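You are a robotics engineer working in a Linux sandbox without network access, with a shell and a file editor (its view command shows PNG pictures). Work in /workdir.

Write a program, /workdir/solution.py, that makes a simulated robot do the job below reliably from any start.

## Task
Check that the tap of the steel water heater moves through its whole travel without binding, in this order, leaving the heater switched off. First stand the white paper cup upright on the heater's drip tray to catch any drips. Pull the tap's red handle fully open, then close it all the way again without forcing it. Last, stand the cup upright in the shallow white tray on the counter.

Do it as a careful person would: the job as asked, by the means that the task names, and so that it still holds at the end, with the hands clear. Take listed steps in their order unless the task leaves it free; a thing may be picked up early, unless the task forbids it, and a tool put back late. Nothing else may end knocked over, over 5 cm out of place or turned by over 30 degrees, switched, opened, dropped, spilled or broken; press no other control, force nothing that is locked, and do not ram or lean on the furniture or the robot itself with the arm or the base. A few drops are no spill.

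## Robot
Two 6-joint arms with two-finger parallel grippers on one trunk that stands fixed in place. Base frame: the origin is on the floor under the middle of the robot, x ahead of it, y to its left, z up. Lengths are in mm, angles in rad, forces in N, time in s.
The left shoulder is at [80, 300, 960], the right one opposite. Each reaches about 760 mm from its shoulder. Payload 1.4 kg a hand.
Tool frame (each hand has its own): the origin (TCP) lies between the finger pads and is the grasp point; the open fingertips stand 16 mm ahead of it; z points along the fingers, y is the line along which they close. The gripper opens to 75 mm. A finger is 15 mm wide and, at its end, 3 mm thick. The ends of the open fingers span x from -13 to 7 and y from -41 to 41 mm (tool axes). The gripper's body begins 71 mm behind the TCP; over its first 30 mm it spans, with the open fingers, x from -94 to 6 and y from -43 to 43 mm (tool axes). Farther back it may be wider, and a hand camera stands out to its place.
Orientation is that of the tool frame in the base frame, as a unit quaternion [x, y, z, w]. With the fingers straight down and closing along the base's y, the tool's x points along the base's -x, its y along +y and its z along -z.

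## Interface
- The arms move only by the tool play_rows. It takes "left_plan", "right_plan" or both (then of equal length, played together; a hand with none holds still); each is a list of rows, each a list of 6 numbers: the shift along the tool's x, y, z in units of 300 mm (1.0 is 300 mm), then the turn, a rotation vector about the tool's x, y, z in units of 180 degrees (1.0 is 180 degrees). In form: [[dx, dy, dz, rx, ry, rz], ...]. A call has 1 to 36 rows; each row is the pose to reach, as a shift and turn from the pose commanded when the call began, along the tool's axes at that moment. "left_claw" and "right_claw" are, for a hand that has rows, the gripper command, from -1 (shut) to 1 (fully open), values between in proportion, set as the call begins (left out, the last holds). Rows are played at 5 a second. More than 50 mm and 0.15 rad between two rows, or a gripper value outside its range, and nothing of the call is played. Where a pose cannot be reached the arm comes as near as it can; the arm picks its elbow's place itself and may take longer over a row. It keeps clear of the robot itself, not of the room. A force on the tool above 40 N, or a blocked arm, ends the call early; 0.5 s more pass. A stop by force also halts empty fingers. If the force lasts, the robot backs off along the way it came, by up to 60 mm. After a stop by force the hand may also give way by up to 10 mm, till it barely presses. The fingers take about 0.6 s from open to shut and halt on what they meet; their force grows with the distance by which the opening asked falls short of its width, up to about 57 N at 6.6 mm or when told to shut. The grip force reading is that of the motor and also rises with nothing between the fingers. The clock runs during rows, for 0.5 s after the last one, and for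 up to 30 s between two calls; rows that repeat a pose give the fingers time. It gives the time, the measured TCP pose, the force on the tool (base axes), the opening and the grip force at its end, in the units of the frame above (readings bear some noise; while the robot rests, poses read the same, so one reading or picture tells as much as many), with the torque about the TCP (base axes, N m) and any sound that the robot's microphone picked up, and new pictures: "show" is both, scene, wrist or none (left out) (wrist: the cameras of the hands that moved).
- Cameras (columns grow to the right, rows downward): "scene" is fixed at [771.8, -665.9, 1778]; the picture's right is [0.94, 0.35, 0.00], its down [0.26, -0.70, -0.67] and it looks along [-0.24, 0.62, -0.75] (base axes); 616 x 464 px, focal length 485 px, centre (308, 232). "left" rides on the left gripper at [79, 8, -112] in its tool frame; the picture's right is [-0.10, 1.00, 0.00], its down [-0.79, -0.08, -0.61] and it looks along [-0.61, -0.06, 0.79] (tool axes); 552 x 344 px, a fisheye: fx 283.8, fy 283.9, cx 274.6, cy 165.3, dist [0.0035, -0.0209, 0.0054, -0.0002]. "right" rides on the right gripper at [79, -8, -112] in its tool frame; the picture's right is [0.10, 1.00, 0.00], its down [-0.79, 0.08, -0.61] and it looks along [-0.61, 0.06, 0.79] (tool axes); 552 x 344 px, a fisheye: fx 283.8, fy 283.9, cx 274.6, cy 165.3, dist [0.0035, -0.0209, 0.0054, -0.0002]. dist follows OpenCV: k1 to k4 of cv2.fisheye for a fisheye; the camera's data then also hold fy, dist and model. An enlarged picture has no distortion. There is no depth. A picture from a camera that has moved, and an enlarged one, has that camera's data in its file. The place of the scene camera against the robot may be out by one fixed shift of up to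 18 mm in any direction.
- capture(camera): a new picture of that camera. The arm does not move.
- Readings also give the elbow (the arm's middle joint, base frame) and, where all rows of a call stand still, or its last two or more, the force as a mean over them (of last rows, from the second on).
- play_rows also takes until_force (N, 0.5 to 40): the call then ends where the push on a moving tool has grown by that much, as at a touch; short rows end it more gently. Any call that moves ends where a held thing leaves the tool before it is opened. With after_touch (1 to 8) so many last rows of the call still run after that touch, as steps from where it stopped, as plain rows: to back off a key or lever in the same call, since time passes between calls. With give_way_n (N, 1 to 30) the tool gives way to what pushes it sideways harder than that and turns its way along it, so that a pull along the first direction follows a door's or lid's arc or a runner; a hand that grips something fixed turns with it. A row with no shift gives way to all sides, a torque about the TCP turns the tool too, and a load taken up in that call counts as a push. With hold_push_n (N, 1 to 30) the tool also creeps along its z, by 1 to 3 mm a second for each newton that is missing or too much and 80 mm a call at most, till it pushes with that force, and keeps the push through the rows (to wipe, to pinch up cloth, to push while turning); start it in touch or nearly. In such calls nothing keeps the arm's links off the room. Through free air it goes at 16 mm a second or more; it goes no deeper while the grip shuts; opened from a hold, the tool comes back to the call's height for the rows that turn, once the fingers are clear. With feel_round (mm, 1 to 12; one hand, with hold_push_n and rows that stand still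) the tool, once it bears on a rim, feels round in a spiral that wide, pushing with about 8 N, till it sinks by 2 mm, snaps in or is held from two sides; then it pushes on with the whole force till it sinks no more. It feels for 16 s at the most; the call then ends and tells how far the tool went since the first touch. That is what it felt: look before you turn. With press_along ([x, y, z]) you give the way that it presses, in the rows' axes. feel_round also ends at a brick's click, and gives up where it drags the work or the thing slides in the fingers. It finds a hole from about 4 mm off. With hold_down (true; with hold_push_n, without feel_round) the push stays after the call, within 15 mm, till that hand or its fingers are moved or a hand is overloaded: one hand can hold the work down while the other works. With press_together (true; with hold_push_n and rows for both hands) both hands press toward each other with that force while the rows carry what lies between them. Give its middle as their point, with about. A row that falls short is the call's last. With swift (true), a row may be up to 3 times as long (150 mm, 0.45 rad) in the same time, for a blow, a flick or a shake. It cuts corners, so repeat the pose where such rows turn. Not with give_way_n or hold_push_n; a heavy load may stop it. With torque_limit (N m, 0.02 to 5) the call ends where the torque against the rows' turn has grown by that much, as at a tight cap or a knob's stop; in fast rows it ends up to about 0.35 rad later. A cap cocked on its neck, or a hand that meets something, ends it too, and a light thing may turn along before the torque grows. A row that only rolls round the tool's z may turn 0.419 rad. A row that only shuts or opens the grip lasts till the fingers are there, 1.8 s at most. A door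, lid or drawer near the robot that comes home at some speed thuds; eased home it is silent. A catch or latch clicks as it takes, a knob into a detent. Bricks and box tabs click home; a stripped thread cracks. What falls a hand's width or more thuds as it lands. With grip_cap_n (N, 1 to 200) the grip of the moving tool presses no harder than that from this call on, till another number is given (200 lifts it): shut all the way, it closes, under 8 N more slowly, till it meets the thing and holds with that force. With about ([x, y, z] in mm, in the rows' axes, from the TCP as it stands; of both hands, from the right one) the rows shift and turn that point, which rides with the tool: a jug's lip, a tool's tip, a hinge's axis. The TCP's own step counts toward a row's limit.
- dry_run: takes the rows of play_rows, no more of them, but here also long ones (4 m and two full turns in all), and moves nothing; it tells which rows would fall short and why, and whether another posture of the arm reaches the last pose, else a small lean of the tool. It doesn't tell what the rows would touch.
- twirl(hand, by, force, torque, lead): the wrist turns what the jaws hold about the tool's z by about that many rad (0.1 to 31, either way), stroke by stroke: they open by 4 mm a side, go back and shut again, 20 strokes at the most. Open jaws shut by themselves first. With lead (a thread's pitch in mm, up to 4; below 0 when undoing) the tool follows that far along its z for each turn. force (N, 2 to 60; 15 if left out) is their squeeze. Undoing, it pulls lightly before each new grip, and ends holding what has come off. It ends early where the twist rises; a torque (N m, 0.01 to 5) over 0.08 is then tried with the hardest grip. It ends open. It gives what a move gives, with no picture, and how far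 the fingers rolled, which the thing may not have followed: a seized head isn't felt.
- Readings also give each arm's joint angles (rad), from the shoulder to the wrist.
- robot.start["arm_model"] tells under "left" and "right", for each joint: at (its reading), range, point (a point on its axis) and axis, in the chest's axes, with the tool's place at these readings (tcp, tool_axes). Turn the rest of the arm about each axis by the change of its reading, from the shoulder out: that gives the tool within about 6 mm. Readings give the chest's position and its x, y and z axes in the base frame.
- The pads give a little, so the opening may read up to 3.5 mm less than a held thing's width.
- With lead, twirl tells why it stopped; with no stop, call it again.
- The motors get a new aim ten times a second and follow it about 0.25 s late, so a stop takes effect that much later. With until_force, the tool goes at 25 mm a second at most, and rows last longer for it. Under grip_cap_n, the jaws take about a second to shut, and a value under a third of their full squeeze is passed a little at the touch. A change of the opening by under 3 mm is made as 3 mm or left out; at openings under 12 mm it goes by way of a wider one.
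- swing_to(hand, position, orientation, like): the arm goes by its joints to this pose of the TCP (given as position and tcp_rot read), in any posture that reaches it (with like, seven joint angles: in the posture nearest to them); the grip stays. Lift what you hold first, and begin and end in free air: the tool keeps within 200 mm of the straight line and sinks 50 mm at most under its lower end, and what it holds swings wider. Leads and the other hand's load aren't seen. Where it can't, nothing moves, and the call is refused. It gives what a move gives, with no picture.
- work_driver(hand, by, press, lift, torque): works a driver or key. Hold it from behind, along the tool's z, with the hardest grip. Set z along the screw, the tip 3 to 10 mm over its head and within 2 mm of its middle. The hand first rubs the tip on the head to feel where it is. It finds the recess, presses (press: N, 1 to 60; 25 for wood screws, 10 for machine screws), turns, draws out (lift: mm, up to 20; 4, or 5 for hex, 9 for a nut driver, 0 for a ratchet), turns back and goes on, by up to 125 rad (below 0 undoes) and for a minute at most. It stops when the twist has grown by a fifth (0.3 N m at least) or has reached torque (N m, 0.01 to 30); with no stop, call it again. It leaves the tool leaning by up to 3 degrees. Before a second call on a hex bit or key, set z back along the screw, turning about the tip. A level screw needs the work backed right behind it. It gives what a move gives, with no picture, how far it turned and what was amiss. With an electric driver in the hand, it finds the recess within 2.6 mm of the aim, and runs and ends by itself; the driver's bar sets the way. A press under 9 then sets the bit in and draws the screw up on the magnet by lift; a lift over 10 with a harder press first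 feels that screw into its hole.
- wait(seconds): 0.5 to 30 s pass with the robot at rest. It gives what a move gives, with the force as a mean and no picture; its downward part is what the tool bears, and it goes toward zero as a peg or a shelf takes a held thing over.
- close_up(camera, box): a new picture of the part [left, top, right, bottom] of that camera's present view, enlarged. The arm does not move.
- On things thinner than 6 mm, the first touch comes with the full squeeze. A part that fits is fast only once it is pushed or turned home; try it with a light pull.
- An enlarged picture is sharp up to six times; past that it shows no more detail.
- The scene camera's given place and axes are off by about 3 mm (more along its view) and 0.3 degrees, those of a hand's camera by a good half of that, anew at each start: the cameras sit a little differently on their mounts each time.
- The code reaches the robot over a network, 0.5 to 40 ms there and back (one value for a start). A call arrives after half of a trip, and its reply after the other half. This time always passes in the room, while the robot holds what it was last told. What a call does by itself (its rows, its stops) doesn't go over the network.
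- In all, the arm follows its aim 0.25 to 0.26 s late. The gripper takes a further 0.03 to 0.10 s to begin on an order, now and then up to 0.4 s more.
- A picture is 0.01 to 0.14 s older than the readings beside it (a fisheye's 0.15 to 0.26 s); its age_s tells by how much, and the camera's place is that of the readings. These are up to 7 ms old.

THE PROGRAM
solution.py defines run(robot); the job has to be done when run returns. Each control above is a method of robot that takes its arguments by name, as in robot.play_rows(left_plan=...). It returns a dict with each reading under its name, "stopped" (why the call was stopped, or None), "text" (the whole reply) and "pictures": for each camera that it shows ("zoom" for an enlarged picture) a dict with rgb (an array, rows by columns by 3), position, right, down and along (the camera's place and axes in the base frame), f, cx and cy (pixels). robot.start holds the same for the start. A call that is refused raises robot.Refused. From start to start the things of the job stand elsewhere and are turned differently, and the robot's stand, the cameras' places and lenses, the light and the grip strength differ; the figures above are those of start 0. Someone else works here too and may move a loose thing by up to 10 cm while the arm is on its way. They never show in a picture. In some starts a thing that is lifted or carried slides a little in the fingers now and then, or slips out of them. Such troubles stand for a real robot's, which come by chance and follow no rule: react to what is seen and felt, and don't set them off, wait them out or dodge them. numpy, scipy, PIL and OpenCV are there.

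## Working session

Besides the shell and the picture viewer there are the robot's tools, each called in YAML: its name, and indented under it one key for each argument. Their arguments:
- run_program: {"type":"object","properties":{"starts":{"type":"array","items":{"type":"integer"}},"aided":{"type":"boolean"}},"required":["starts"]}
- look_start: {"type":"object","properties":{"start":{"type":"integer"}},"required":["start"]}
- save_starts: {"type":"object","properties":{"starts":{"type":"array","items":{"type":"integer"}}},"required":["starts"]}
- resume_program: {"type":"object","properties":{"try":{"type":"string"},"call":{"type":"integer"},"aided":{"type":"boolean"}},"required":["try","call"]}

Start 0 reads:
clock: 0.0
left_position: [302.0, 300.5, 891.4]
left_tcp_rot: [0.004, 1.0, 0.004, -0.006]
left_ft_force: [0.0, -0.3, -0.3]
left_moment: [0.04, -0.01, -0.02]
left_grip_width: 75.1
left_grasp_force: 0.2
left_joint angles: [0.003, 0.129, 0.0, 2.051, 0.974, 1.578, -0.005]
left_elbow: [114.0, 299.8, 1222.0]
right_position: [306.7, -297.5, 884.4]
right_tcp_rot: [-0.005, 1.0, 0.003, 0.003]
right_ft_force: [-1.1, 0.2, 1.2]
right_moment: [-0.05, 0.02, 0.0]
right_grip_width: 75.1
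right_grasp_force: 0.1
right_joint angles: [0.005, 0.138, 0.0, 2.066, 0.932, 1.566, -0.003]
right_elbow: [116.1, -300.2, 1221.9]
chest position: [-0.2, -0.0, 960.1]
chest axes: [[1.0, 0.0, 0.0], [0.0, 1.0, 0.0], [0.0, 0.0, 1.0]]
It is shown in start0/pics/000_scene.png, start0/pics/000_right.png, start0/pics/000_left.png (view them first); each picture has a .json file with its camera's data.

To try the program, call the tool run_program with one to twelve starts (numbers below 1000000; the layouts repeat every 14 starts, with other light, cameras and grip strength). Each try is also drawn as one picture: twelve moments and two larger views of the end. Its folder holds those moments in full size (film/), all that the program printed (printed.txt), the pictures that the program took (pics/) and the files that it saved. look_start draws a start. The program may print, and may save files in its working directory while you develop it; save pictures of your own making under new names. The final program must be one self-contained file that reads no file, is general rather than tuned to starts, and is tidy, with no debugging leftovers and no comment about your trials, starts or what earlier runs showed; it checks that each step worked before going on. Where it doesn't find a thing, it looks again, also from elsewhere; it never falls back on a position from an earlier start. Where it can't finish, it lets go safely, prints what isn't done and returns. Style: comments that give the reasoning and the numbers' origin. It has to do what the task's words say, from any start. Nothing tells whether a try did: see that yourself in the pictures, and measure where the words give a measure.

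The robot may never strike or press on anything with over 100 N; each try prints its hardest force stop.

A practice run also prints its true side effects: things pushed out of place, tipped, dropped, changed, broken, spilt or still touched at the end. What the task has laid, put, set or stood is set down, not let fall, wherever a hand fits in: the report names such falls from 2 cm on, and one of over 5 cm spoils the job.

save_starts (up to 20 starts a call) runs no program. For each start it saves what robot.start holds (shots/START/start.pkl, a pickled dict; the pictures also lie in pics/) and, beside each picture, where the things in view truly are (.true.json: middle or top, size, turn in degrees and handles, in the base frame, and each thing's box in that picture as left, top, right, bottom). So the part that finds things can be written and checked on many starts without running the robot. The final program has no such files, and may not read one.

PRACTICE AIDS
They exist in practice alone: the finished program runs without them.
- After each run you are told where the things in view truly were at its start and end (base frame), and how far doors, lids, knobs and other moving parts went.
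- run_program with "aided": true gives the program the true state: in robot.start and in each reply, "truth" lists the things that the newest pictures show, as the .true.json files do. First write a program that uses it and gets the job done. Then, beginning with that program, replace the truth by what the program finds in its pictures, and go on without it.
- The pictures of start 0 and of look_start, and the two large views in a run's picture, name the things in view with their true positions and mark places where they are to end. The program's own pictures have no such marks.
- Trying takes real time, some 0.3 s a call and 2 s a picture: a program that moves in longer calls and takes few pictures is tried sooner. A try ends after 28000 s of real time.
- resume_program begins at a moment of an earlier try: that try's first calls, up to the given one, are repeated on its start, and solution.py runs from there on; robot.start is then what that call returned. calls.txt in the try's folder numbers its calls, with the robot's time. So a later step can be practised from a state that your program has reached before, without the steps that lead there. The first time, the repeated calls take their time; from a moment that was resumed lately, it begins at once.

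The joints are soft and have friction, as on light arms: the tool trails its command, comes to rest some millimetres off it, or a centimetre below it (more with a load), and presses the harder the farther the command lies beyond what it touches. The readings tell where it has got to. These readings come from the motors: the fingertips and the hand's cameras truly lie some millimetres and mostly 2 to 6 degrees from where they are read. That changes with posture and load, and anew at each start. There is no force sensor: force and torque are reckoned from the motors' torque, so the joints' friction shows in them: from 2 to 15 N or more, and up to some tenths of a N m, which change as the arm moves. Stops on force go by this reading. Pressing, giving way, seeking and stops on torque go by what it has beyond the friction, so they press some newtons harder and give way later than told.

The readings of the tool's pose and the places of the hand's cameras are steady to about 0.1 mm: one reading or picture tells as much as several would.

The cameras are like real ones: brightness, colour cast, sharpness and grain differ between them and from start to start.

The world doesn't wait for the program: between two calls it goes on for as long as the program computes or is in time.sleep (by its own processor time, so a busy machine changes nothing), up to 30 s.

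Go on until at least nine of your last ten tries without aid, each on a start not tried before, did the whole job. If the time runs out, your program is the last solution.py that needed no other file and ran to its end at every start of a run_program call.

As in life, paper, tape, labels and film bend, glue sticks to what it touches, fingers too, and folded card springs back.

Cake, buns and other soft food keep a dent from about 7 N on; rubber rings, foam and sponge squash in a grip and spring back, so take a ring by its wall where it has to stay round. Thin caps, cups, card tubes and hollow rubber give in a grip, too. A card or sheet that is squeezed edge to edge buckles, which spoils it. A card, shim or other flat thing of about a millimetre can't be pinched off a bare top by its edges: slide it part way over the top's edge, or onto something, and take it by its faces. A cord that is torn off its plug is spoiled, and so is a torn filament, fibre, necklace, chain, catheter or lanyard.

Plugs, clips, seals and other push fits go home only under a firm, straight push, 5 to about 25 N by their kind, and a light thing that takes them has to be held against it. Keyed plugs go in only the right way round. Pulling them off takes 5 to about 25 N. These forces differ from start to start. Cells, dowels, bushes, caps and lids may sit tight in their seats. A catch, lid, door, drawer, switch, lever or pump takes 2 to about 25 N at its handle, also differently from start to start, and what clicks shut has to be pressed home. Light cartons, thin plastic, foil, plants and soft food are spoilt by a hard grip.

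```bash
cd /workdir; ls -laR . | head -60; for f in start0/pics/*.json; do echo $f; cat $f; echo; done; nproc; free -g; python3 -c "import cv2,scipy,numpy,sys;print(cv2.__version__,scipy.__version__,numpy.__version__,sys.version)"
```

```text
.:
total 16
drwxr-xr-x  4 agent agent 4096 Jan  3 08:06 .
drwxr-xr-x 22 root  root  4096 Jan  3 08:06 ..
drwxr-xr-x  2 agent agent 4096 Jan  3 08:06 pics
drwxr-xr-x  3 agent agent 4096 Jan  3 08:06 start0

./pics:
total 8
drwxr-xr-x 2 agent agent 4096 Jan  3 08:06 .
drwxr-xr-x 4 agent agent 4096 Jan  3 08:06 ..

./start0:
total 12
drwxr-xr-x 3 agent agent 4096 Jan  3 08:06 .
drwxr-xr-x 4 agent agent 4096 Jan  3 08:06 ..
drwxr-xr-x 2 agent agent 4096 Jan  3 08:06 pics

./start0/pics:
total 836
drwxr-xr-x 2 agent agent   4096 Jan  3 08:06 .
drwxr-xr-x 3 agent agent   4096 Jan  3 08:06 ..
-rw-r--r-- 1 agent agent    273 Jan  1  1970 000_left.json
-rw-r--r-- 1 agent agent 257148 Jan  1  1970 000_left.png
-rw-r--r-- 1 agent agent    273 Jan  1  1970 000_right.json
-rw-r--r-- 1 agent agent 227394 Jan  1  1970 000_right.png
-rw-r--r-- 1 agent agent    194 Jan  1  1970 000_scene.json
-rw-r--r-- 1 agent agent 346675 Jan  1  1970 000_scene.png
start0/pics/000_left.json
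{"position": [224.2, 307.7, 1004.0], "right": [0.1064, 0.9943, 0.0053], "down": [0.7929, -0.088, 0.6031], "along": [0.6001, -0.0599, -0.7977], "f": 283.8, "cx": 274.6, "cy": 165.3, "fy": 283.9, "dist": [0.0035, -0.0209, 0.0054, -0.0002], "model": "fisheye", "age_s": 0.202}
start0/pics/000_right.json
{"position": [226.5, -306.8, 996.9], "right": [-0.1079, 0.9941, 0.0048], "down": [0.7812, 0.0818, 0.6189], "along": [0.6149, 0.0706, -0.7855], "f": 283.8, "cx": 274.6, "cy": 165.3, "fy": 283.9, "dist": [0.0035, -0.0209, 0.0054, -0.0002], "model": "fisheye", "age_s": 0.181}
start0/pics/000_scene.json
{"position": [771.8, -665.9, 1778.0], "right": [0.9353, 0.354, 0.0], "down": [0.2642, -0.6982, -0.6653], "along": [-0.2355, 0.6223, -0.7465], "f": 485.3, "cx": 308.0, "cy": 232.0, "age_s": 0.03}
2
               total        used        free      shared  buff/cache   available
Mem:               3           0           3           0           0           3
Swap:              0           0           0
4.12.0 1.16.1 2.3.5 3.13.15 (main, Aug  5 2026, 12:25:43) [GCC 15.3.0]
```

View /workdir/start0/pics/000_scene.png

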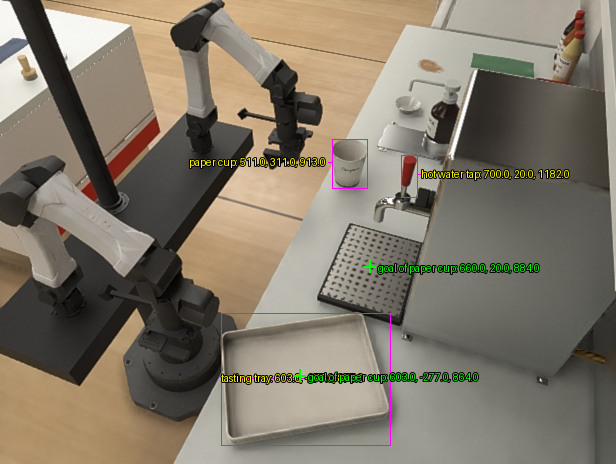

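View /workdir/start0/pics/000_right.png

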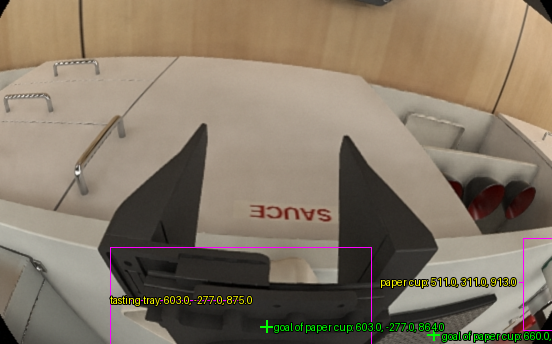

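View /workdir/start0/pics/000_left.png

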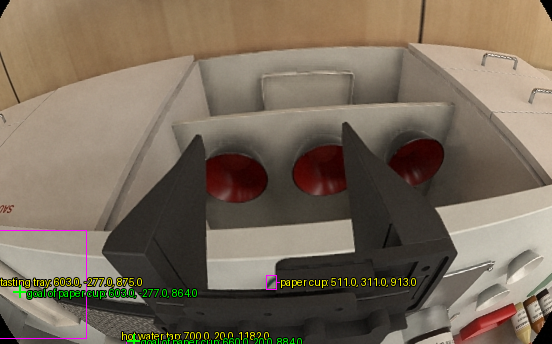

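save_starts:
  starts: [0,1,2,3,4,5,6,7,8,9,10,11,12,13,14,15,16,17,18,19]

```text
shots/0: start.pkl, pics/000_scene.true.json, pics/000_right.true.json, pics/000_left.true.json
shots/1: start.pkl, pics/000_scene.true.json, pics/000_right.true.json, pics/000_left.true.json
shots/2: start.pkl, pics/000_scene.true.json, pics/000_right.true.json, pics/000_left.true.json
shots/3: start.pkl, pics/000_scene.true.json, pics/000_right.true.json, pics/000_left.true.json
shots/4: start.pkl, pics/000_scene.true.json, pics/000_right.true.json, pics/000_left.true.json
shots/5: start.pkl, pics/000_scene.true.json, pics/000_right.true.json, pics/000_left.true.json
shots/6: start.pkl, pics/000_scene.true.json, pics/000_right.true.json, pics/000_left.true.json
shots/7: start.pkl, pics/000_scene.true.json, pics/000_right.true.json, pics/000_left.true.json
shots/8: start.pkl, pics/000_scene.true.json, pics/000_right.true.json, pics/000_left.true.json
shots/9: start.pkl, pics/000_scene.true.json, pics/000_right.true.json, pics/000_left.true.json
shots/10: start.pkl, pics/000_scene.true.json, pics/000_right.true.json, pics/000_left.true.json
start 11: the simulator could not run this start; take another
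shots/12: start.pkl, pics/000_scene.true.json, pics/000_right.true.json, pics/000_left.true.json
shots/13: start.pkl, pics/000_scene.true.json, pics/000_right.true.json, pics/000_left.true.json
shots/14: start.pkl, pics/000_scene.true.json, pics/000_right.true.json, pics/000_left.true.json
shots/15: start.pkl, pics/000_scene.true.json, pics/000_right.true.json, pics/000_left.true.json
shots/16: start.pkl, pics/000_scene.true.json, pics/000_right.true.json, pics/000_left.true.json
shots/17: start.pkl, pics/000_scene.true.json, pics/000_right.true.json, pics/000_left.true.json
shots/18: start.pkl, pics/000_scene.true.json, pics/000_right.true.json, pics/000_left.true.json
shots/19: start.pkl, pics/000_scene.true.json, pics/000_right.true.json, pics/000_left.true.json
```

```bash
cd /workdir; ls shots/0 shots/0/pics; cat shots/0/pics/000_scene.true.json; echo; python3 -c "
import pickle
d=pickle.load(open('shots/0/start.pkl','rb'))
for k,v in d.items():
    if k=='pictures':
        for c,p in v.items(): print(c,{a:(b if a!='rgb' else b.shape) for a,b in p.items()})
    else: print(k,repr(v))
"
for i in 1 2 3 4 5 6 7 8 9 10 12 13 14 15 16 17 18 19; do echo == $i; cat shots/$i/pics/000_scene.true.json | tr -d ' \n'; echo; done
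```

```text
shots/0:
pics
start.pkl

shots/0/pics:
000_left.json
000_left.png
000_left.true.json
000_right.json
000_right.png
000_right.true.json
000_scene.json
000_scene.png
000_scene.true.json
{"time_s": 0.0, "things": [{"name": "paper cup", "centre": [511.0, 311.0, 913.0], "size": [94.0, 89.0, 105.0], "yaw": 160.0, "tilt": 0, "foot_top_z": [860.0, 965.0], "box": [332, 139, 367, 188]}, {"name": "hot water drip tray", "top": [660.0, 20.0, 884.0], "size": [160.0, 140.0], "yaw": -90.0}, {"name": "hot water tap", "centre": [700.0, 20.0, 1182.0], "handles": [[700.0, 20.0, 1190.0]], "moves": "turns", "axis": [0.0, -1.0, 0.0], "pivot": [700.0, 20.0, 1122.0], "now": 0.0, "shut_open": [0.0, 60.0], "box": [401, 155, 417, 197]}, {"name": "tasting tray", "top": [603.0, -277.0, 864.0], "size": [270.0, 190.0], "yaw": 30.0}, {"name": "tasting tray", "centre": [603.0, -277.0, 875.0], "size": [300.0, 220.0, 30.0], "yaw": 30.0, "tilt": 0, "foot_top_z": [860.0, 890.0], "box": [221, 313, 390, 445]}]}
stopped None
text 'clock: 0.0\nleft_position: [302.0, 300.5, 891.4]\nleft_tcp_rot: [0.004, 1.0, 0.004, -0.006]\nleft_ft_force: [0.0, -0.3, -0.3]\nleft_moment: [0.04, -0.01, -0.02]\nleft_grip_width: 75.1\nleft_grasp_force: 0.2\nleft_joint angles: [0.003, 0.129, 0.0, 2.051, 0.974, 1.578, -0.005]\nleft_elbow: [114.0, 299.8, 1222.0]\nright_position: [306.7, -297.5, 884.4]\nright_tcp_rot: [-0.005, 1.0, 0.003, 0.003]\nright_ft_force: [-1.1, 0.2, 1.2]\nright_moment: [-0.05, 0.02, 0.0]\nright_grip_width: 75.1\nright_grasp_force: 0.1\nright_joint angles: [0.005, 0.138, 0.0, 2.066, 0.932, 1.566, -0.003]\nright_elbow: [116.1, -300.2, 1221.9]\nchest position: [-0.2, -0.0, 960.1]\nchest axes: [[1.0, 0.0, 0.0], [0.0, 1.0, 0.0], [0.0, 0.0, 1.0]]'
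clock 0.0
left_position [302.0, 300.5, 891.4]
left_tcp_rot [0.004, 1.0, 0.004, -0.006]
left_ft_force [0.0, -0.3, -0.3]
left_moment [0.04, -0.01, -0.02]
left_grip_width 75.1
left_grasp_force 0.2
left_joint angles [0.003, 0.129, 0.0, 2.051, 0.974, 1.578, -0.005]
left_elbow [114.0, 299.8, 1222.0]
right_position [306.7, -297.5, 884.4]
right_tcp_rot [-0.005, 1.0, 0.003, 0.003]
right_ft_force [-1.1, 0.2, 1.2]
right_moment [-0.05, 0.02, 0.0]
right_grip_width 75.1
right_grasp_force 0.1
right_joint angles [0.005, 0.138, 0.0, 2.066, 0.932, 1.566, -0.003]
right_elbow [116.1, -300.2, 1221.9]
chest position [-0.2, -0.0, 960.1]
chest axes [[1.0, 0.0, 0.0], [0.0, 1.0, 0.0], [0.0, 0.0, 1.0]]
scene {'position': array([ 771.8, -665.9, 1778. ]), 'right': array([0.9353, 0.354 , 0.    ]), 'down': array([ 0.2642, -0.6982, -0.6653]), 'along': array([-0.2355,  0.6223, -0.7465]), 'f': 485.3, 'cx': 308.0, 'cy': 232.0, 'age_s': 0.03, 'rgb': (464, 616, 3)}
right {'position': array([ 226.5, -306.8,  996.9]), 'right': array([-0.1079,  0.9941,  0.0048]), 'down': array([0.7812, 0.0818, 0.6189]), 'along': array([ 0.6149,  0.0706, -0.7855]), 'f': 283.8, 'cx': 274.6, 'cy': 165.3, 'fy': 283.9, 'dist': array([ 0.0035, -0.0209,  0.0054, -0.0002]), 'model': 'fisheye', 'age_s': 0.181, 'rgb': (344, 552, 3)}
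left {'position': array([ 224.2,  307.7, 1004. ]), 'right': array([0.1064, 0.9943, 0.0053]), 'down': array([ 0.7929, -0.088 ,  0.6031]), 'along': array([ 0.6001, -0.0599, -0.7977]), 'f': 283.8, 'cx': 274.6, 'cy': 165.3, 'fy': 283.9, 'dist': array([ 0.0035, -0.0209,  0.0054, -0.0002]), 'model': 'fisheye', 'age_s': 0.202, 'rgb': (344, 552, 3)}
arm_model {'left': {'at': [0.00384, 0.12898, 0.0, 2.05111, 0.97424, 1.5776, -0.00559], 'range': [[-2.58309, 3.01942], [-1.53589, 2.05949], [0.0, 0.0], [0.03491, 3.05433], [-1.53589, 1.53589], [0.03491, 3.10669], [-2.05949, 2.05949]], 'point': [[60.0, 300.0, -40.9], [80.0, 299.9, 0.0], [80.0, 299.9, 0.0], [114.0, 299.8, 261.8], [349.2, 298.8, 170.8], [387.8, 298.7, 96.3], [347.8, 299.1, 61.5]], 'axis': [[0.0, 0.0, -1.0], [0.0039, 1.0, 0.0], [0.0, 0.0, 0.0], [0.0039, 1.0, 0.0], [0.0039, 1.0, 0.0], [0.9999, -0.0039, -0.0127], [0.0127, -0.0068, 0.9999]], 'slides': [False, False, False, False, False, False, False], 'tcp': [302.1, 300.4, -68.9], 'tool_axes': [[-0.9999, 0.0095, 0.0128], [0.0095, 0.9999, 0.0067], [-0.0127, 0.0068, -0.9999]]}, 'right': {'at': [0.00576, 0.13753, 0.0, 2.0663, 0.93183, 1.56469, -0.00401], 'range': [[-2.58309, 3.01942], [-1.53589, 2.05949], [0.0, 0.0], [0.03491, 3.05433], [-1.53589, 1.53589], [0.03491, 3.10669], [-2.05949, 2.05949]], 'point': [[60.0, -300.0, -40.9], [80.0, -299.9, 0.0], [80.0, -299.9, 0.0], [116.2, -299.6, 261.5], [349.2, -298.3, 164.9], [389.1, -298.1, 91.2], [349.9, -298.1, 55.6]], 'axis': [[0.0, 0.0, 1.0], [-0.0058, 1.0, 0.0], [0.0, 0.0, 0.0], [-0.0058, 1.0, 0.0], [-0.0058, 1.0, 0.0], [-1.0, -0.0058, -0.0059], [0.0059, 0.0061, -1.0]], 'slides': [False, False, False, False, False, False, False], 'tcp': [306.6, -297.7, -75.6], 'tool_axes': [[-0.9999, -0.0098, -0.006], [-0.0098, 0.9999, 0.0061],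 [0.0059, 0.0061, -1.0]]}}
== 1
{"time_s":0.0,"things":[{"name":"papercup","centre":[550.0,425.0,913.0],"size":[94.0,89.0,105.0],"yaw":-106.0,"tilt":0,"foot_top_z":[860.0,965.0],"box":[397,124,434,175]},{"name":"hotwaterdriptray","top":[660.0,70.0,884.0],"size":[160.0,140.0],"yaw":-90.0},{"name":"hotwatertap","centre":[700.0,70.0,1182.0],"handles":[[700.0,70.0,1190.0]],"moves":"turns","axis":[0.0,-1.0,0.0],"pivot":[700.0,70.0,1122.0],"now":0.0,"shut_open":[0.0,60.0],"box":[409,163,426,204]},{"name":"tastingtray","top":[688.0,-267.0,864.0],"size":[270.0,190.0],"yaw":145.0},{"name":"tastingtray","centre":[688.0,-267.0,875.0],"size":[300.0,220.0,30.0],"yaw":145.0,"tilt":0,"foot_top_z":[860.0,890.0],"box":[229,313,390,464]},{"name":"saucedish","centre":[590.0,750.0,874.0],"size":[84.0,84.0,28.0],"yaw":180.0,"tilt":0,"foot_top_z":[860.0,888.0],"box":[460,93,488,115]},{"name":"soysaucepumpplunger","centre":[696.0,590.0,1064.0],"handles":[[720.0,590.0,1076.0]],"moves":"slides","axis":[0.0,0.0,-1.0],"now":-0.0,"shut_open":[0.0,13.0],"box":[468,78,525,93]},{"name":"saucecupboarddoor","centre":[479.0,-201.0,471.0],"handles":[[432.0,-470.0,695.0]],"moves":"turns","axis":[0.0,0.0,-1.0],"pivot":[470.0,97.0,125.0],"now":0.0,"shut_open":[0.0,105.0]},{"name":"saucedish","centre":[710.0,750.0,874.0],"size":[84.0,84.0,28.0],"yaw":180.0,"tilt":0,"foot_top_z":[860.0,888.0]}]}
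== 2
{"time_s":0.0,"things":[{"name":"papercup","centre":[591.0,303.0,913.0],"size":[94.0,89.0,105.0],"yaw":-141.0,"tilt":0,"foot_top_z":[860.0,965.0],"box":[271,179,300,219]},{"name":"hotwaterdriptray","top":[660.0,120.0,884.0],"size":[160.0,140.0],"yaw":-90.0},{"name":"hotwatertap","centre":[700.0,120.0,1182.0],"handles":[[700.0,120.0,1190.0]],"moves":"turns","axis":[0.0,-1.0,0.0],"pivot":[700.0,120.0,1122.0],"now":0.0,"shut_open":[0.0,60.0],"box":[343,131,352,163]},{"name":"tastingtray","top":[618.0,-290.0,864.0],"size":[270.0,190.0],"yaw":171.0},{"name":"tastingtray","centre":[618.0,-290.0,875.0],"size":[300.0,220.0,30.0],"yaw":171.0,"tilt":0,"foot_top_z":[860.0,890.0],"box":[336,294,473,405]},{"name":"noodleboilerpowerswitch","centre":[487.0,-635.0,920.0],"handles":[[479.0,-635.0,920.0]],"moves":"turns","axis":[1.0,0.0,0.0],"pivot":[500.0,-635.0,920.0],"now":0.0,"shut_open":[0.0,90.0]},{"name":"tastingbowl","centre":[629.0,294.0,515.0],"size":[152.0,145.0,79.0],"yaw":-88.0,"tilt":0,"foot_top_z":[476.0,555.0]},{"name":"saucecupboarddoor","centre":[479.0,-151.0,471.0],"handles":[[432.0,-420.0,695.0]],"moves":"turns","axis":[0.0,0.0,-1.0],"pivot":[470.0,147.0,125.0],"now":0.0,"shut_open":[0.0,105.0],"box":[275,316,367,464]}]}
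== 3
{"time_s":0.0,"things":[{"name":"papercup","centre":[694.0,245.0,913.0],"size":[94.0,89.0,105.0],"yaw":-99.0,"tilt":0,"foot_top_z":[860.0,965.0],"box":[267,157,297,199]},{"name":"hotwaterdriptray","top":[660.0,70.0,884.0],"size":[160.0,140.0],"yaw":-90.0},{"name":"hotwatertap","centre":[700.0,70.0,1182.0],"handles":[[700.0,70.0,1190.0]],"moves":"turns","axis":[0.0,-1.0,0.0],"pivot":[700.0,70.0,1122.0],"now":0.0,"shut_open":[0.0,60.0],"box":[319,127,329,159]},{"name":"tastingtray","top":[615.0,-333.0,864.0],"size":[270.0,190.0],"yaw":20.0},{"name":"tastingtray","centre":[615.0,-333.0,875.0],"size":[300.0,220.0,30.0],"yaw":20.0,"tilt":0,"foot_top_z":[860.0,890.0],"box":[357,267,464,405]},{"name":"saucecupboarddoor","centre":[479.0,-201.0,471.0],"handles":[[432.0,-470.0,695.0]],"moves":"turns","axis":[0.0,0.0,-1.0],"pivot":[470.0,97.0,125.0],"now":0.0,"shut_open":[0.0,105.0],"box":[260,278,406,464]},{"name":"tastingbowl","centre":[629.0,244.0,515.0],"size":[152.0,145.0,79.0],"yaw":-88.0,"tilt":0,"foot_top_z":[476.0,555.0]}]}
== 4
{"time_s":0.0,"things":[{"name":"papercup","centre":[794.0,363.0,913.0],"size":[94.0,89.0,105.0],"yaw":-97.0,"tilt":0,"foot_top_z":[860.0,965.0],"box":[315,159,336,197]},{"name":"hotwaterdriptray","top":[660.0,20.0,884.0],"size":[160.0,140.0],"yaw":-90.0},{"name":"hotwatertap","centre":[700.0,20.0,1182.0],"handles":[[700.0,20.0,1190.0]],"moves":"turns","axis":[0.0,-1.0,0.0],"pivot":[700.0,20.0,1122.0],"now":0.0,"shut_open":[0.0,60.0],"box":[320,145,330,181]},{"name":"tastingtray","top":[768.0,-323.0,864.0],"size":[270.0,190.0],"yaw":-16.0},{"name":"tastingtray","centre":[768.0,-323.0,875.0],"size":[300.0,220.0,30.0],"yaw":-16.0,"tilt":0,"foot_top_z":[860.0,890.0],"box":[311,306,460,408]},{"name":"soysaucepumpplunger","centre":[696.0,540.0,1064.0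],"handles":[[720.0,540.0,1076.0]],"moves":"slides","axis":[0.0,0.0,-1.0],"now":-0.0,"shut_open":[0.0,13.0],"box":[268,113,305,130]},{"name":"saucecupboarddoor","centre":[479.0,-251.0,471.0],"handles":[[432.0,-520.0,695.0]],"moves":"turns","axis":[0.0,0.0,-1.0],"pivot":[470.0,47.0,125.0],"now":0.0,"shut_open":[0.0,105.0]},{"name":"saucedish","centre":[590.0,700.0,874.0],"size":[84.0,84.0,28.0],"yaw":180.0,"tilt":0,"foot_top_z":[860.0,888.0],"box":[253,142,272,155]},{"name":"tastingbowl","centre":[628.0,397.0,515.0],"size":[152.0,145.0,79.0],"yaw":-87.0,"tilt":0,"foot_top_z":[476.0,555.0]}]}
== 5
{"time_s":0.0,"things":[{"name":"papercup","centre":[499.0,247.0,913.0],"size":[94.0,89.0,105.0],"yaw":-3.0,"tilt":0,"foot_top_z":[860.0,965.0],"box":[244,180,278,225]},{"name":"hotwaterdriptray","top":[660.0,70.0,884.0],"size":[160.0,140.0],"yaw":-90.0},{"name":"hotwatertap","centre":[700.0,70.0,1182.0],"handles":[[700.0,70.0,1190.0]],"moves":"turns","axis":[0.0,-1.0,0.0],"pivot":[700.0,70.0,1122.0],"now":0.0,"shut_open":[0.0,60.0],"box":[361,132,373,166]},{"name":"tastingtray","top":[636.0,-301.0,864.0],"size":[270.0,190.0],"yaw":86.0},{"name":"tastingtray","centre":[636.0,-301.0,875.0],"size":[300.0,220.0,30.0],"yaw":86.0,"tilt":0,"foot_top_z":[860.0,890.0],"box":[350,277,497,425]},{"name":"saucecupboarddoor","centre":[479.0,-201.0,471.0],"handles":[[432.0,-470.0,695.0]],"moves":"turns","axis":[0.0,0.0,-1.0],"pivot":[470.0,97.0,125.0],"now":0.0,"shut_open":[0.0,105.0],"box":[282,280,398,464]}]}
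== 6
{"time_s":0.0,"things":[{"name":"papercup","centre":[555.0,431.0,913.0],"size":[94.0,89.0,105.0],"yaw":14.0,"tilt":0,"foot_top_z":[860.0,965.0],"box":[199,277,238,329]},{"name":"hotwaterdriptray","top":[660.0,70.0,884.0],"size":[160.0,140.0],"yaw":-90.0},{"name":"hotwatertap","centre":[700.0,70.0,1182.0],"handles":[[700.0,70.0,1190.0]],"moves":"turns","axis":[0.0,-1.0,0.0],"pivot":[700.0,70.0,1122.0],"now":0.0,"shut_open":[0.0,60.0],"box":[262,129,271,160]},{"name":"tastingtray","top":[597.0,-230.0,864.0],"size":[270.0,190.0],"yaw":-11.0},{"name":"tastingtray","centre":[597.0,-230.0,875.0],"size":[300.0,220.0,30.0],"yaw":-11.0,"tilt":0,"foot_top_z":[860.0,890.0],"box":[300,169,395,229]},{"name":"saucedish","centre":[590.0,750.0,874.0],"size":[84.0,84.0,28.0],"yaw":180.0,"tilt":0,"foot_top_z":[860.0,888.0],"box":[78,381,121,419]},{"name":"noodleboilerpowerswitch","centre":[487.0,-685.0,920.0],"handles":[[479.0,-685.0,920.0]],"moves":"turns","axis":[1.0,0.0,0.0],"pivot":[500.0,-685.0,920.0],"now":0.0,"shut_open":[0.0,90.0],"box":[424,144,433,151]},{"name":"saucecupboarddoor","centre":[479.0,-201.0,471.0],"handles":[[432.0,-470.0,695.0]],"moves":"turns","axis":[0.0,0.0,-1.0],"pivot":[470.0,97.0,125.0],"now":0.0,"shut_open":[0.0,105.0],"box":[317,200,413,386]},{"name":"soysaucepumpplunger","centre":[696.0,590.0,1064.0],"handles":[[720.0,590.0,1076.0]],"moves":"slides","axis":[0.0,0.0,-1.0],"now":-0.0,"shut_open":[0.0,13.0],"box":[97,260,144,305]}]}
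== 7
{"time_s":0.0,"things":[{"name":"papercup","centre":[548.0,358.0,913.0],"size":[94.0,89.0,105.0],"yaw":168.0,"tilt":0,"foot_top_z":[860.0,965.0],"box":[306,350,359,411]},{"name":"hotwaterdriptray","top":[660.0,120.0,884.0],"size":[160.0,140.0],"yaw":-90.0},{"name":"hotwatertap","centre":[700.0,120.0,1182.0],"handles":[[700.0,120.0,1190.0]],"moves":"turns","axis":[0.0,-1.0,0.0],"pivot":[700.0,120.0,1122.0],"now":0.0,"shut_open":[0.0,60.0],"box":[178,214,198,252]},{"name":"tastingtray","top":[582.0,-242.0,864.0],"size":[270.0,190.0],"yaw":-37.0},{"name":"tastingtray","centre":[582.0,-242.0,875.0],"size":[300.0,220.0,30.0],"yaw":-37.0,"tilt":0,"foot_top_z":[860.0,890.0],"box":[141,121,288,219]},{"name":"saucedish","centre":[590.0,800.0,874.0],"size":[84.0,84.0,28.0],"yaw":180.0,"tilt":0,"foot_top_z":[860.0,888.0]},{"name":"noodleboilerpowerswitch","centre":[487.0,-635.0,920.0],"handles":[[479.0,-635.0,920.0]],"moves":"turns","axis":[1.0,0.0,0.0],"pivot":[500.0,-635.0,920.0],"now":0.0,"shut_open":[0.0,90.0]}]}
== 8
{"time_s":0.0,"things":[{"name":"papercup","centre":[778.0,360.0,913.0],"size":[94.0,89.0,105.0],"yaw":-147.0,"tilt":0,"foot_top_z":[860.0,965.0],"box":[301,171,332,214]},{"name":"hotwaterdriptray","top":[710.0,120.0,884.0],"size":[160.0,140.0],"yaw":-90.0},{"name":"hotwatertap","centre":[750.0,120.0,1182.0],"handles":[[750.0,120.0,1190.0]],"moves":"turns","axis":[0.0,-1.0,0.0],"pivot":[750.0,120.0,1122.0],"now":0.0,"shut_open":[0.0,60.0],"box":[352,134,361,169]},{"name":"tastingtray","top":[642.0,-258.0,864.0],"size":[270.0,190.0],"yaw":167.0},{"name":"tastingtray","centre":[642.0,-258.0,875.0],"size":[300.0,220.0,30.0],"yaw":167.0,"tilt":0,"foot_top_z":[860.0,890.0],"box":[346,301,483,406]},{"name":"noodleboilerpowerswitch","centre":[537.0,-635.0,920.0],"handles":[[529.0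,-635.0,920.0]],"moves":"turns","axis":[1.0,0.0,0.0],"pivot":[550.0,-635.0,920.0],"now":0.0,"shut_open":[0.0,90.0]}]}
== 9
{"time_s":0.0,"things":[{"name":"papercup","centre":[544.0,350.0,913.0],"size":[94.0,89.0,105.0],"yaw":-103.0,"tilt":0,"foot_top_z":[860.0,965.0],"box":[187,163,225,213]},{"name":"hotwaterdriptray","top":[660.0,20.0,884.0],"size":[160.0,140.0],"yaw":-90.0},{"name":"hotwatertap","centre":[700.0,20.0,1182.0],"handles":[[700.0,20.0,1190.0]],"moves":"turns","axis":[0.0,-1.0,0.0],"pivot":[700.0,20.0,1122.0],"now":0.0,"shut_open":[0.0,60.0],"box":[345,135,358,171]},{"name":"tastingtray","top":[712.0,-336.0,864.0],"size":[270.0,190.0],"yaw":-8.0},{"name":"saucedish","centre":[590.0,700.0,874.0],"size":[84.0,84.0,28.0],"yaw":180.0,"tilt":0,"foot_top_z":[860.0,888.0],"box":[136,115,164,137]},{"name":"tastingtray","centre":[712.0,-336.0,875.0],"size":[300.0,220.0,30.0],"yaw":-8.0,"tilt":0,"foot_top_z":[860.0,890.0],"box":[382,261,545,407]},{"name":"soysaucepumpplunger","centre":[696.0,540.0,1064.0],"handles":[[720.0,540.0,1076.0]],"moves":"slides","axis":[0.0,0.0,-1.0],"now":-0.0,"shut_open":[0.0,13.0],"box":[175,71,218,109]},{"name":"saucedish","centre":[710.0,700.0,874.0],"size":[84.0,84.0,28.0],"yaw":180.0,"tilt":0,"foot_top_z":[860.0,888.0],"box":[169,97,197,118]},{"name":"saucecupboarddoor","centre":[479.0,-251.0,471.0],"handles":[[432.0,-520.0,695.0]],"moves":"turns","axis":[0.0,0.0,-1.0],"pivot":[470.0,47.0,125.0],"now":0.0,"shut_open":[0.0,105.0],"box":[269,311,428,464]}]}
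== 10
{"time_s":0.0,"things":[{"name":"papercup","centre":[710.0,297.0,913.0],"size":[94.0,89.0,105.0],"yaw":42.0,"tilt":0,"foot_top_z":[860.0,965.0],"box":[257,161,289,205]},{"name":"hotwaterdriptray","top":[660.0,70.0,884.0],"size":[160.0,140.0],"yaw":-90.0},{"name":"hotwatertap","centre":[700.0,70.0,1182.0],"handles":[[700.0,70.0,1190.0]],"moves":"turns","axis":[0.0,-1.0,0.0],"pivot":[700.0,70.0,1122.0],"now":0.0,"shut_open":[0.0,60.0],"box":[313,139,324,174]},{"name":"tastingtray","top":[696.0,-280.0,864.0],"size":[270.0,190.0],"yaw":100.0},{"name":"tastingtray","centre":[696.0,-280.0,875.0],"size":[300.0,220.0,30.0],"yaw":100.0,"tilt":0,"foot_top_z":[860.0,890.0],"box":[327,270,484,413]},{"name":"saucecupboarddoor","centre":[479.0,-201.0,471.0],"handles":[[432.0,-470.0,695.0]],"moves":"turns","axis":[0.0,0.0,-1.0],"pivot":[470.0,97.0,125.0],"now":0.0,"shut_open":[0.0,105.0],"box":[245,304,363,464]},{"name":"tastingbowl","centre":[629.0,244.0,515.0],"size":[152.0,145.0,79.0],"yaw":-88.0,"tilt":0,"foot_top_z":[476.0,555.0]}]}
== 12
{"time_s":0.0,"things":[{"name":"papercup","centre":[562.0,523.0,913.0],"size":[94.0,89.0,105.0],"yaw":-41.0,"tilt":0,"foot_top_z":[860.0,965.0],"box":[191,297,231,345]},{"name":"hotwaterdriptray","top":[660.0,120.0,884.0],"size":[160.0,140.0],"yaw":-90.0},{"name":"hotwatertap","centre":[700.0,120.0,1182.0],"handles":[[700.0,120.0,1190.0]],"moves":"turns","axis":[0.0,-1.0,0.0],"pivot":[700.0,120.0,1122.0],"now":0.0,"shut_open":[0.0,60.0],"box":[271,126,280,157]},{"name":"tastingtray","top":[659.0,-221.0,864.0],"size":[270.0,190.0],"yaw":-75.0},{"name":"tastingtray","centre":[659.0,-221.0,875.0],"size":[300.0,220.0,30.0],"yaw":-75.0,"tilt":0,"foot_top_z":[860.0,890.0],"box":[311,132,396,204]},{"name":"noodleboilerpowerswitch","centre":[487.0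,-635.0,920.0],"handles":[[479.0,-635.0,920.0]],"moves":"turns","axis":[1.0,0.0,0.0],"pivot":[500.0,-635.0,920.0],"now":0.0,"shut_open":[0.0,90.0]},{"name":"saucedish","centre":[590.0,800.0,874.0],"size":[84.0,84.0,28.0],"yaw":180.0,"tilt":0,"foot_top_z":[860.0,888.0],"box":[98,389,136,427]},{"name":"saucecupboarddoor","centre":[479.0,-151.0,471.0],"handles":[[432.0,-420.0,695.0]],"moves":"turns","axis":[0.0,0.0,-1.0],"pivot":[470.0,147.0,125.0],"now":0.0,"shut_open":[0.0,105.0],"box":[324,183,432,330]}]}
== 13
{"time_s":0.0,"things":[{"name":"papercup","centre":[676.0,505.0,913.0],"size":[94.0,89.0,105.0],"yaw":-41.0,"tilt":0,"foot_top_z":[860.0,965.0],"box":[229,100,260,143]},{"name":"hotwaterdriptray","top":[660.0,120.0,884.0],"size":[160.0,140.0],"yaw":-90.0},{"name":"hotwatertap","centre":[700.0,120.0,1182.0],"handles":[[700.0,120.0,1190.0]],"moves":"turns","axis":[0.0,-1.0,0.0],"pivot":[700.0,120.0,1122.0],"now":0.0,"shut_open":[0.0,60.0],"box":[319,123,330,155]},{"name":"tastingtray","top":[701.0,-302.0,864.0],"size":[270.0,190.0],"yaw":-161.0},{"name":"tastingtray","centre":[701.0,-302.0,875.0],"size":[300.0,220.0,30.0],"yaw":-161.0,"tilt":0,"foot_top_z":[860.0,890.0],"box":[357,264,486,408]},{"name":"saucedish","centre":[590.0,800.0,874.0],"size":[84.0,84.0,28.0],"yaw":180.0,"tilt":0,"foot_top_z":[860.0,888.0],"box":[170,77,195,97]},{"name":"saucecupboarddoor","centre":[479.0,-151.0,471.0],"handles":[[432.0,-420.0,695.0]],"moves":"turns","axis":[0.0,0.0,-1.0],"pivot":[470.0,147.0,125.0],"now":0.0,"shut_open":[0.0,105.0],"box":[253,274,371,464]},{"name":"soysaucepumpplunger","centre":[696.0,640.0,1064.0],"handles":[[720.0,640.0,1076.0]],"moves":"slides","axis":[0.0,0.0,-1.0],"now":-0.0,"shut_open":[0.0,13.0],"box":[198,46,239,77]}]}
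== 14
{"time_s":0.0,"things":[{"name":"papercup","centre":[511.0,311.0,913.0],"size":[94.0,89.0,105.0],"yaw":160.0,"tilt":0,"foot_top_z":[860.0,965.0],"box":[263,179,296,225]},{"name":"hotwaterdriptray","top":[660.0,20.0,884.0],"size":[160.0,140.0],"yaw":-90.0},{"name":"hotwatertap","centre":[700.0,20.0,1182.0],"handles":[[700.0,20.0,1190.0]],"moves":"turns","axis":[0.0,-1.0,0.0],"pivot":[700.0,20.0,1122.0],"now":0.0,"shut_open":[0.0,60.0],"box":[395,139,406,175]},{"name":"tastingtray","top":[603.0,-277.0,864.0],"size":[270.0,190.0],"yaw":30.0},{"name":"tastingtray","centre":[603.0,-277.0,875.0],"size":[300.0,220.0,30.0],"yaw":30.0,"tilt":0,"foot_top_z":[860.0,890.0],"box":[353,283,492,413]}]}
== 15
{"time_s":0.0,"things":[{"name":"papercup","centre":[550.0,425.0,913.0],"size":[94.0,89.0,105.0],"yaw":-106.0,"tilt":0,"foot_top_z":[860.0,965.0],"box":[271,363,324,425]},{"name":"hotwaterdriptray","top":[660.0,70.0,884.0],"size":[160.0,140.0],"yaw":-90.0},{"name":"hotwatertap","centre":[700.0,70.0,1182.0],"handles":[[700.0,70.0,1190.0]],"moves":"turns","axis":[0.0,-1.0,0.0],"pivot":[700.0,70.0,1122.0],"now":0.0,"shut_open":[0.0,60.0],"box":[178,150,196,189]},{"name":"tastingtray","top":[688.0,-267.0,864.0],"size":[270.0,190.0],"yaw":145.0},{"name":"tastingtray","centre":[688.0,-267.0,875.0],"size":[300.0,220.0,30.0],"yaw":145.0,"tilt":0,"foot_top_z":[860.0,890.0],"box":[159,105,281,201]},{"name":"saucedish","centre":[590.0,750.0,874.0],"size":[84.0,84.0,28.0],"yaw":180.0,"tilt":0,"foot_top_z":[860.0,888.0]},{"name":"noodleboilerpowerswitch","centre":[487.0,-685.0,920.0],"handles":[[479.0,-685.0,920.0]],"moves":"turns","axis":[1.0,0.0,0.0],"pivot":[500.0,-685.0,920.0],"now":0.0,"shut_open":[0.0,90.0],"box":[271,30,278,36]},{"name":"saucecupboarddoor","centre":[479.0,-201.0,471.0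],"handles":[[432.0,-470.0,695.0]],"moves":"turns","axis":[0.0,0.0,-1.0],"pivot":[470.0,97.0,125.0],"now":0.0,"shut_open":[0.0,105.0]},{"name":"saucedish","centre":[710.0,750.0,874.0],"size":[84.0,84.0,28.0],"yaw":180.0,"tilt":0,"foot_top_z":[860.0,888.0]}]}
== 16
{"time_s":0.0,"things":[{"name":"papercup","centre":[591.0,303.0,913.0],"size":[94.0,89.0,105.0],"yaw":-141.0,"tilt":0,"foot_top_z":[860.0,965.0],"box":[276,182,305,222]},{"name":"hotwaterdriptray","top":[660.0,120.0,884.0],"size":[160.0,140.0],"yaw":-90.0},{"name":"hotwatertap","centre":[700.0,120.0,1182.0],"handles":[[700.0,120.0,1190.0]],"moves":"turns","axis":[0.0,-1.0,0.0],"pivot":[700.0,120.0,1122.0],"now":0.0,"shut_open":[0.0,60.0],"box":[347,132,356,165]},{"name":"tastingtray","top":[618.0,-290.0,864.0],"size":[270.0,190.0],"yaw":171.0},{"name":"tastingtray","centre":[618.0,-290.0,875.0],"size":[300.0,220.0,30.0],"yaw":171.0,"tilt":0,"foot_top_z":[860.0,890.0],"box":[331,298,472,406]},{"name":"noodleboilerpowerswitch","centre":[487.0,-635.0,920.0],"handles":[[479.0,-635.0,920.0]],"moves":"turns","axis":[1.0,0.0,0.0],"pivot":[500.0,-635.0,920.0],"now":0.0,"shut_open":[0.0,90.0]},{"name":"tastingbowl","centre":[629.0,294.0,515.0],"size":[152.0,145.0,79.0],"yaw":-88.0,"tilt":0,"foot_top_z":[476.0,555.0]},{"name":"saucecupboarddoor","centre":[479.0,-151.0,471.0],"handles":[[432.0,-420.0,695.0]],"moves":"turns","axis":[0.0,0.0,-1.0],"pivot":[470.0,147.0,125.0],"now":0.0,"shut_open":[0.0,105.0],"box":[276,307,360,464]}]}
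== 17
{"time_s":0.0,"things":[{"name":"papercup","centre":[694.0,245.0,913.0],"size":[94.0,89.0,105.0],"yaw":-99.0,"tilt":0,"foot_top_z":[860.0,965.0],"box":[97,342,162,421]},{"name":"hotwaterdriptray","top":[660.0,70.0,884.0],"size":[160.0,140.0],"yaw":-90.0},{"name":"hotwatertap","centre":[700.0,70.0,1182.0],"handles":[[700.0,70.0,1190.0]],"moves":"turns","axis":[0.0,-1.0,0.0],"pivot":[700.0,70.0,1122.0],"now":0.0,"shut_open":[0.0,60.0],"box":[197,184,217,238]},{"name":"tastingtray","top":[615.0,-333.0,864.0],"size":[270.0,190.0],"yaw":20.0},{"name":"tastingtray","centre":[615.0,-333.0,875.0],"size":[300.0,220.0,30.0],"yaw":20.0,"tilt":0,"foot_top_z":[860.0,890.0],"box":[330,207,486,334]},{"name":"noodleboilerpowerswitch","centre":[487.0,-685.0,920.0],"handles":[[479.0,-685.0,920.0]],"moves":"turns","axis":[1.0,0.0,0.0],"pivot":[500.0,-685.0,920.0],"now":0.0,"shut_open":[0.0,90.0],"box":[577,197,587,203]},{"name":"saucecupboarddoor","centre":[479.0,-201.0,471.0],"handles":[[432.0,-470.0,695.0]],"moves":"turns","axis":[0.0,0.0,-1.0],"pivot":[470.0,97.0,125.0],"now":0.0,"shut_open":[0.0,105.0],"box":[316,317,529,464]},{"name":"tastingbowl","centre":[629.0,244.0,515.0],"size":[152.0,145.0,79.0],"yaw":-88.0,"tilt":0,"foot_top_z":[476.0,555.0]}]}
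== 18
{"time_s":0.0,"things":[{"name":"papercup","centre":[794.0,363.0,913.0],"size":[94.0,89.0,105.0],"yaw":-97.0,"tilt":0,"foot_top_z":[860.0,965.0],"box":[248,169,278,211]},{"name":"hotwaterdriptray","top":[660.0,20.0,884.0],"size":[160.0,140.0],"yaw":-90.0},{"name":"hotwatertap","centre":[700.0,20.0,1182.0],"handles":[[700.0,20.0,1190.0]],"moves":"turns","axis":[0.0,-1.0,0.0],"pivot":[700.0,20.0,1122.0],"now":0.0,"shut_open":[0.0,60.0],"box":[308,151,319,189]},{"name":"tastingtray","top":[768.0,-323.0,864.0],"size":[270.0,190.0],"yaw":-16.0},{"name":"tastingtray","centre":[768.0,-323.0,875.0],"size":[300.0,220.0,30.0],"yaw":-16.0,"tilt":0,"foot_top_z":[860.0,890.0],"box":[359,280,519,398]},{"name":"soysaucepumpplunger","centre":[696.0,540.0,1064.0],"handles":[[720.0,540.0,1076.0]],"moves":"slides","axis":[0.0,0.0,-1.0],"now":-0.0,"shut_open":[0.0,13.0],"box":[176,129,216,157]},{"name":"saucecupboarddoor","centre":[479.0,-251.0,471.0],"handles":[[432.0,-520.0,695.0]],"moves":"turns","axis":[0.0,0.0,-1.0],"pivot":[470.0,47.0,125.0],"now":0.0,"shut_open":[0.0,105.0],"box":[243,360,358,464]},{"name":"saucedish","centre":[590.0,700.0,874.0],"size":[84.0,84.0,28.0],"yaw":180.0,"tilt":0,"foot_top_z":[860.0,888.0]},{"name":"tastingbowl","centre":[628.0,397.0,515.0],"size":[152.0,145.0,79.0],"yaw":-87.0,"tilt":0,"foot_top_z":[476.0,555.0]}]}
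== 19
{"time_s":0.0,"things":[{"name":"papercup","centre":[499.0,247.0,913.0],"size":[94.0,89.0,105.0],"yaw":-3.0,"tilt":0,"foot_top_z":[860.0,965.0],"box":[280,208,316,258]},{"name":"hotwaterdriptray","top":[660.0,70.0,884.0],"size":[160.0,140.0],"yaw":-90.0},{"name":"hotwatertap","centre":[700.0,70.0,1182.0],"handles":[[700.0,70.0,1190.0]],"moves":"turns","axis":[0.0,-1.0,0.0],"pivot":[700.0,70.0,1122.0],"now":0.0,"shut_open":[0.0,60.0],"box":[381,157,393,197]},{"name":"tastingtray","top":[636.0,-301.0,864.0],"size":[270.0,190.0],"yaw":86.0},{"name":"tastingtray","centre":[636.0,-301.0,875.0],"size":[300.0,220.0,30.0],"yaw":86.0,"tilt":0,"foot_top_z":[860.0,890.0],"box":[287,341,411,431]},{"name":"saucecupboarddoor","centre":[479.0,-201.0,471.0],"handles":[[432.0,-470.0,695.0]],"moves":"turns","axis":[0.0,0.0,-1.0],"pivot":[470.0,97.0,125.0],"now":0.0,"shut_open":[0.0,105.0]}]}
```

```bash
cd /workdir; mkdir -p dev; cat > dev/mont.py <<'E'
import sys,cv2,numpy as np
def mont(ims,cols,out,labels=None):
    h=max(i.shape[0] for i in ims);w=max(i.shape[1] for i in ims)
    rows=(len(ims)+cols-1)//cols
    M=np.zeros((rows*h,cols*w,3),np.uint8)
    for k,i in enumerate(ims):
        r,c=divmod(k,cols);M[r*h:r*h+i.shape[0],c*w:c*w+i.shape[1]]=i
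        if labels: cv2.putText(M,str(labels[k]),(c*w+5,r*h+18),0,0.55,(255,0,255),2)
    cv2.imwrite(out,M)
if __name__=='__main__':
    fs=sys.argv[3:]
    mont([cv2.imread(f) for f in fs],int(sys.argv[2]),sys.argv[1],[f[-30:] for f in fs])
E
python3 dev/mont.py pics/m1.png 3 shots/{0,1,2,3,4,5}/pics/000_scene.png;python3 dev/mont.py pics/m2.png 3 shots/{6,7,8,9,10,12}/pics/000_scene.png; python3 dev/mont.py pics/m3.png 3 shots/{13,14,15,16,17,18}/pics/000_scene.png
```

```text
(no output)
```

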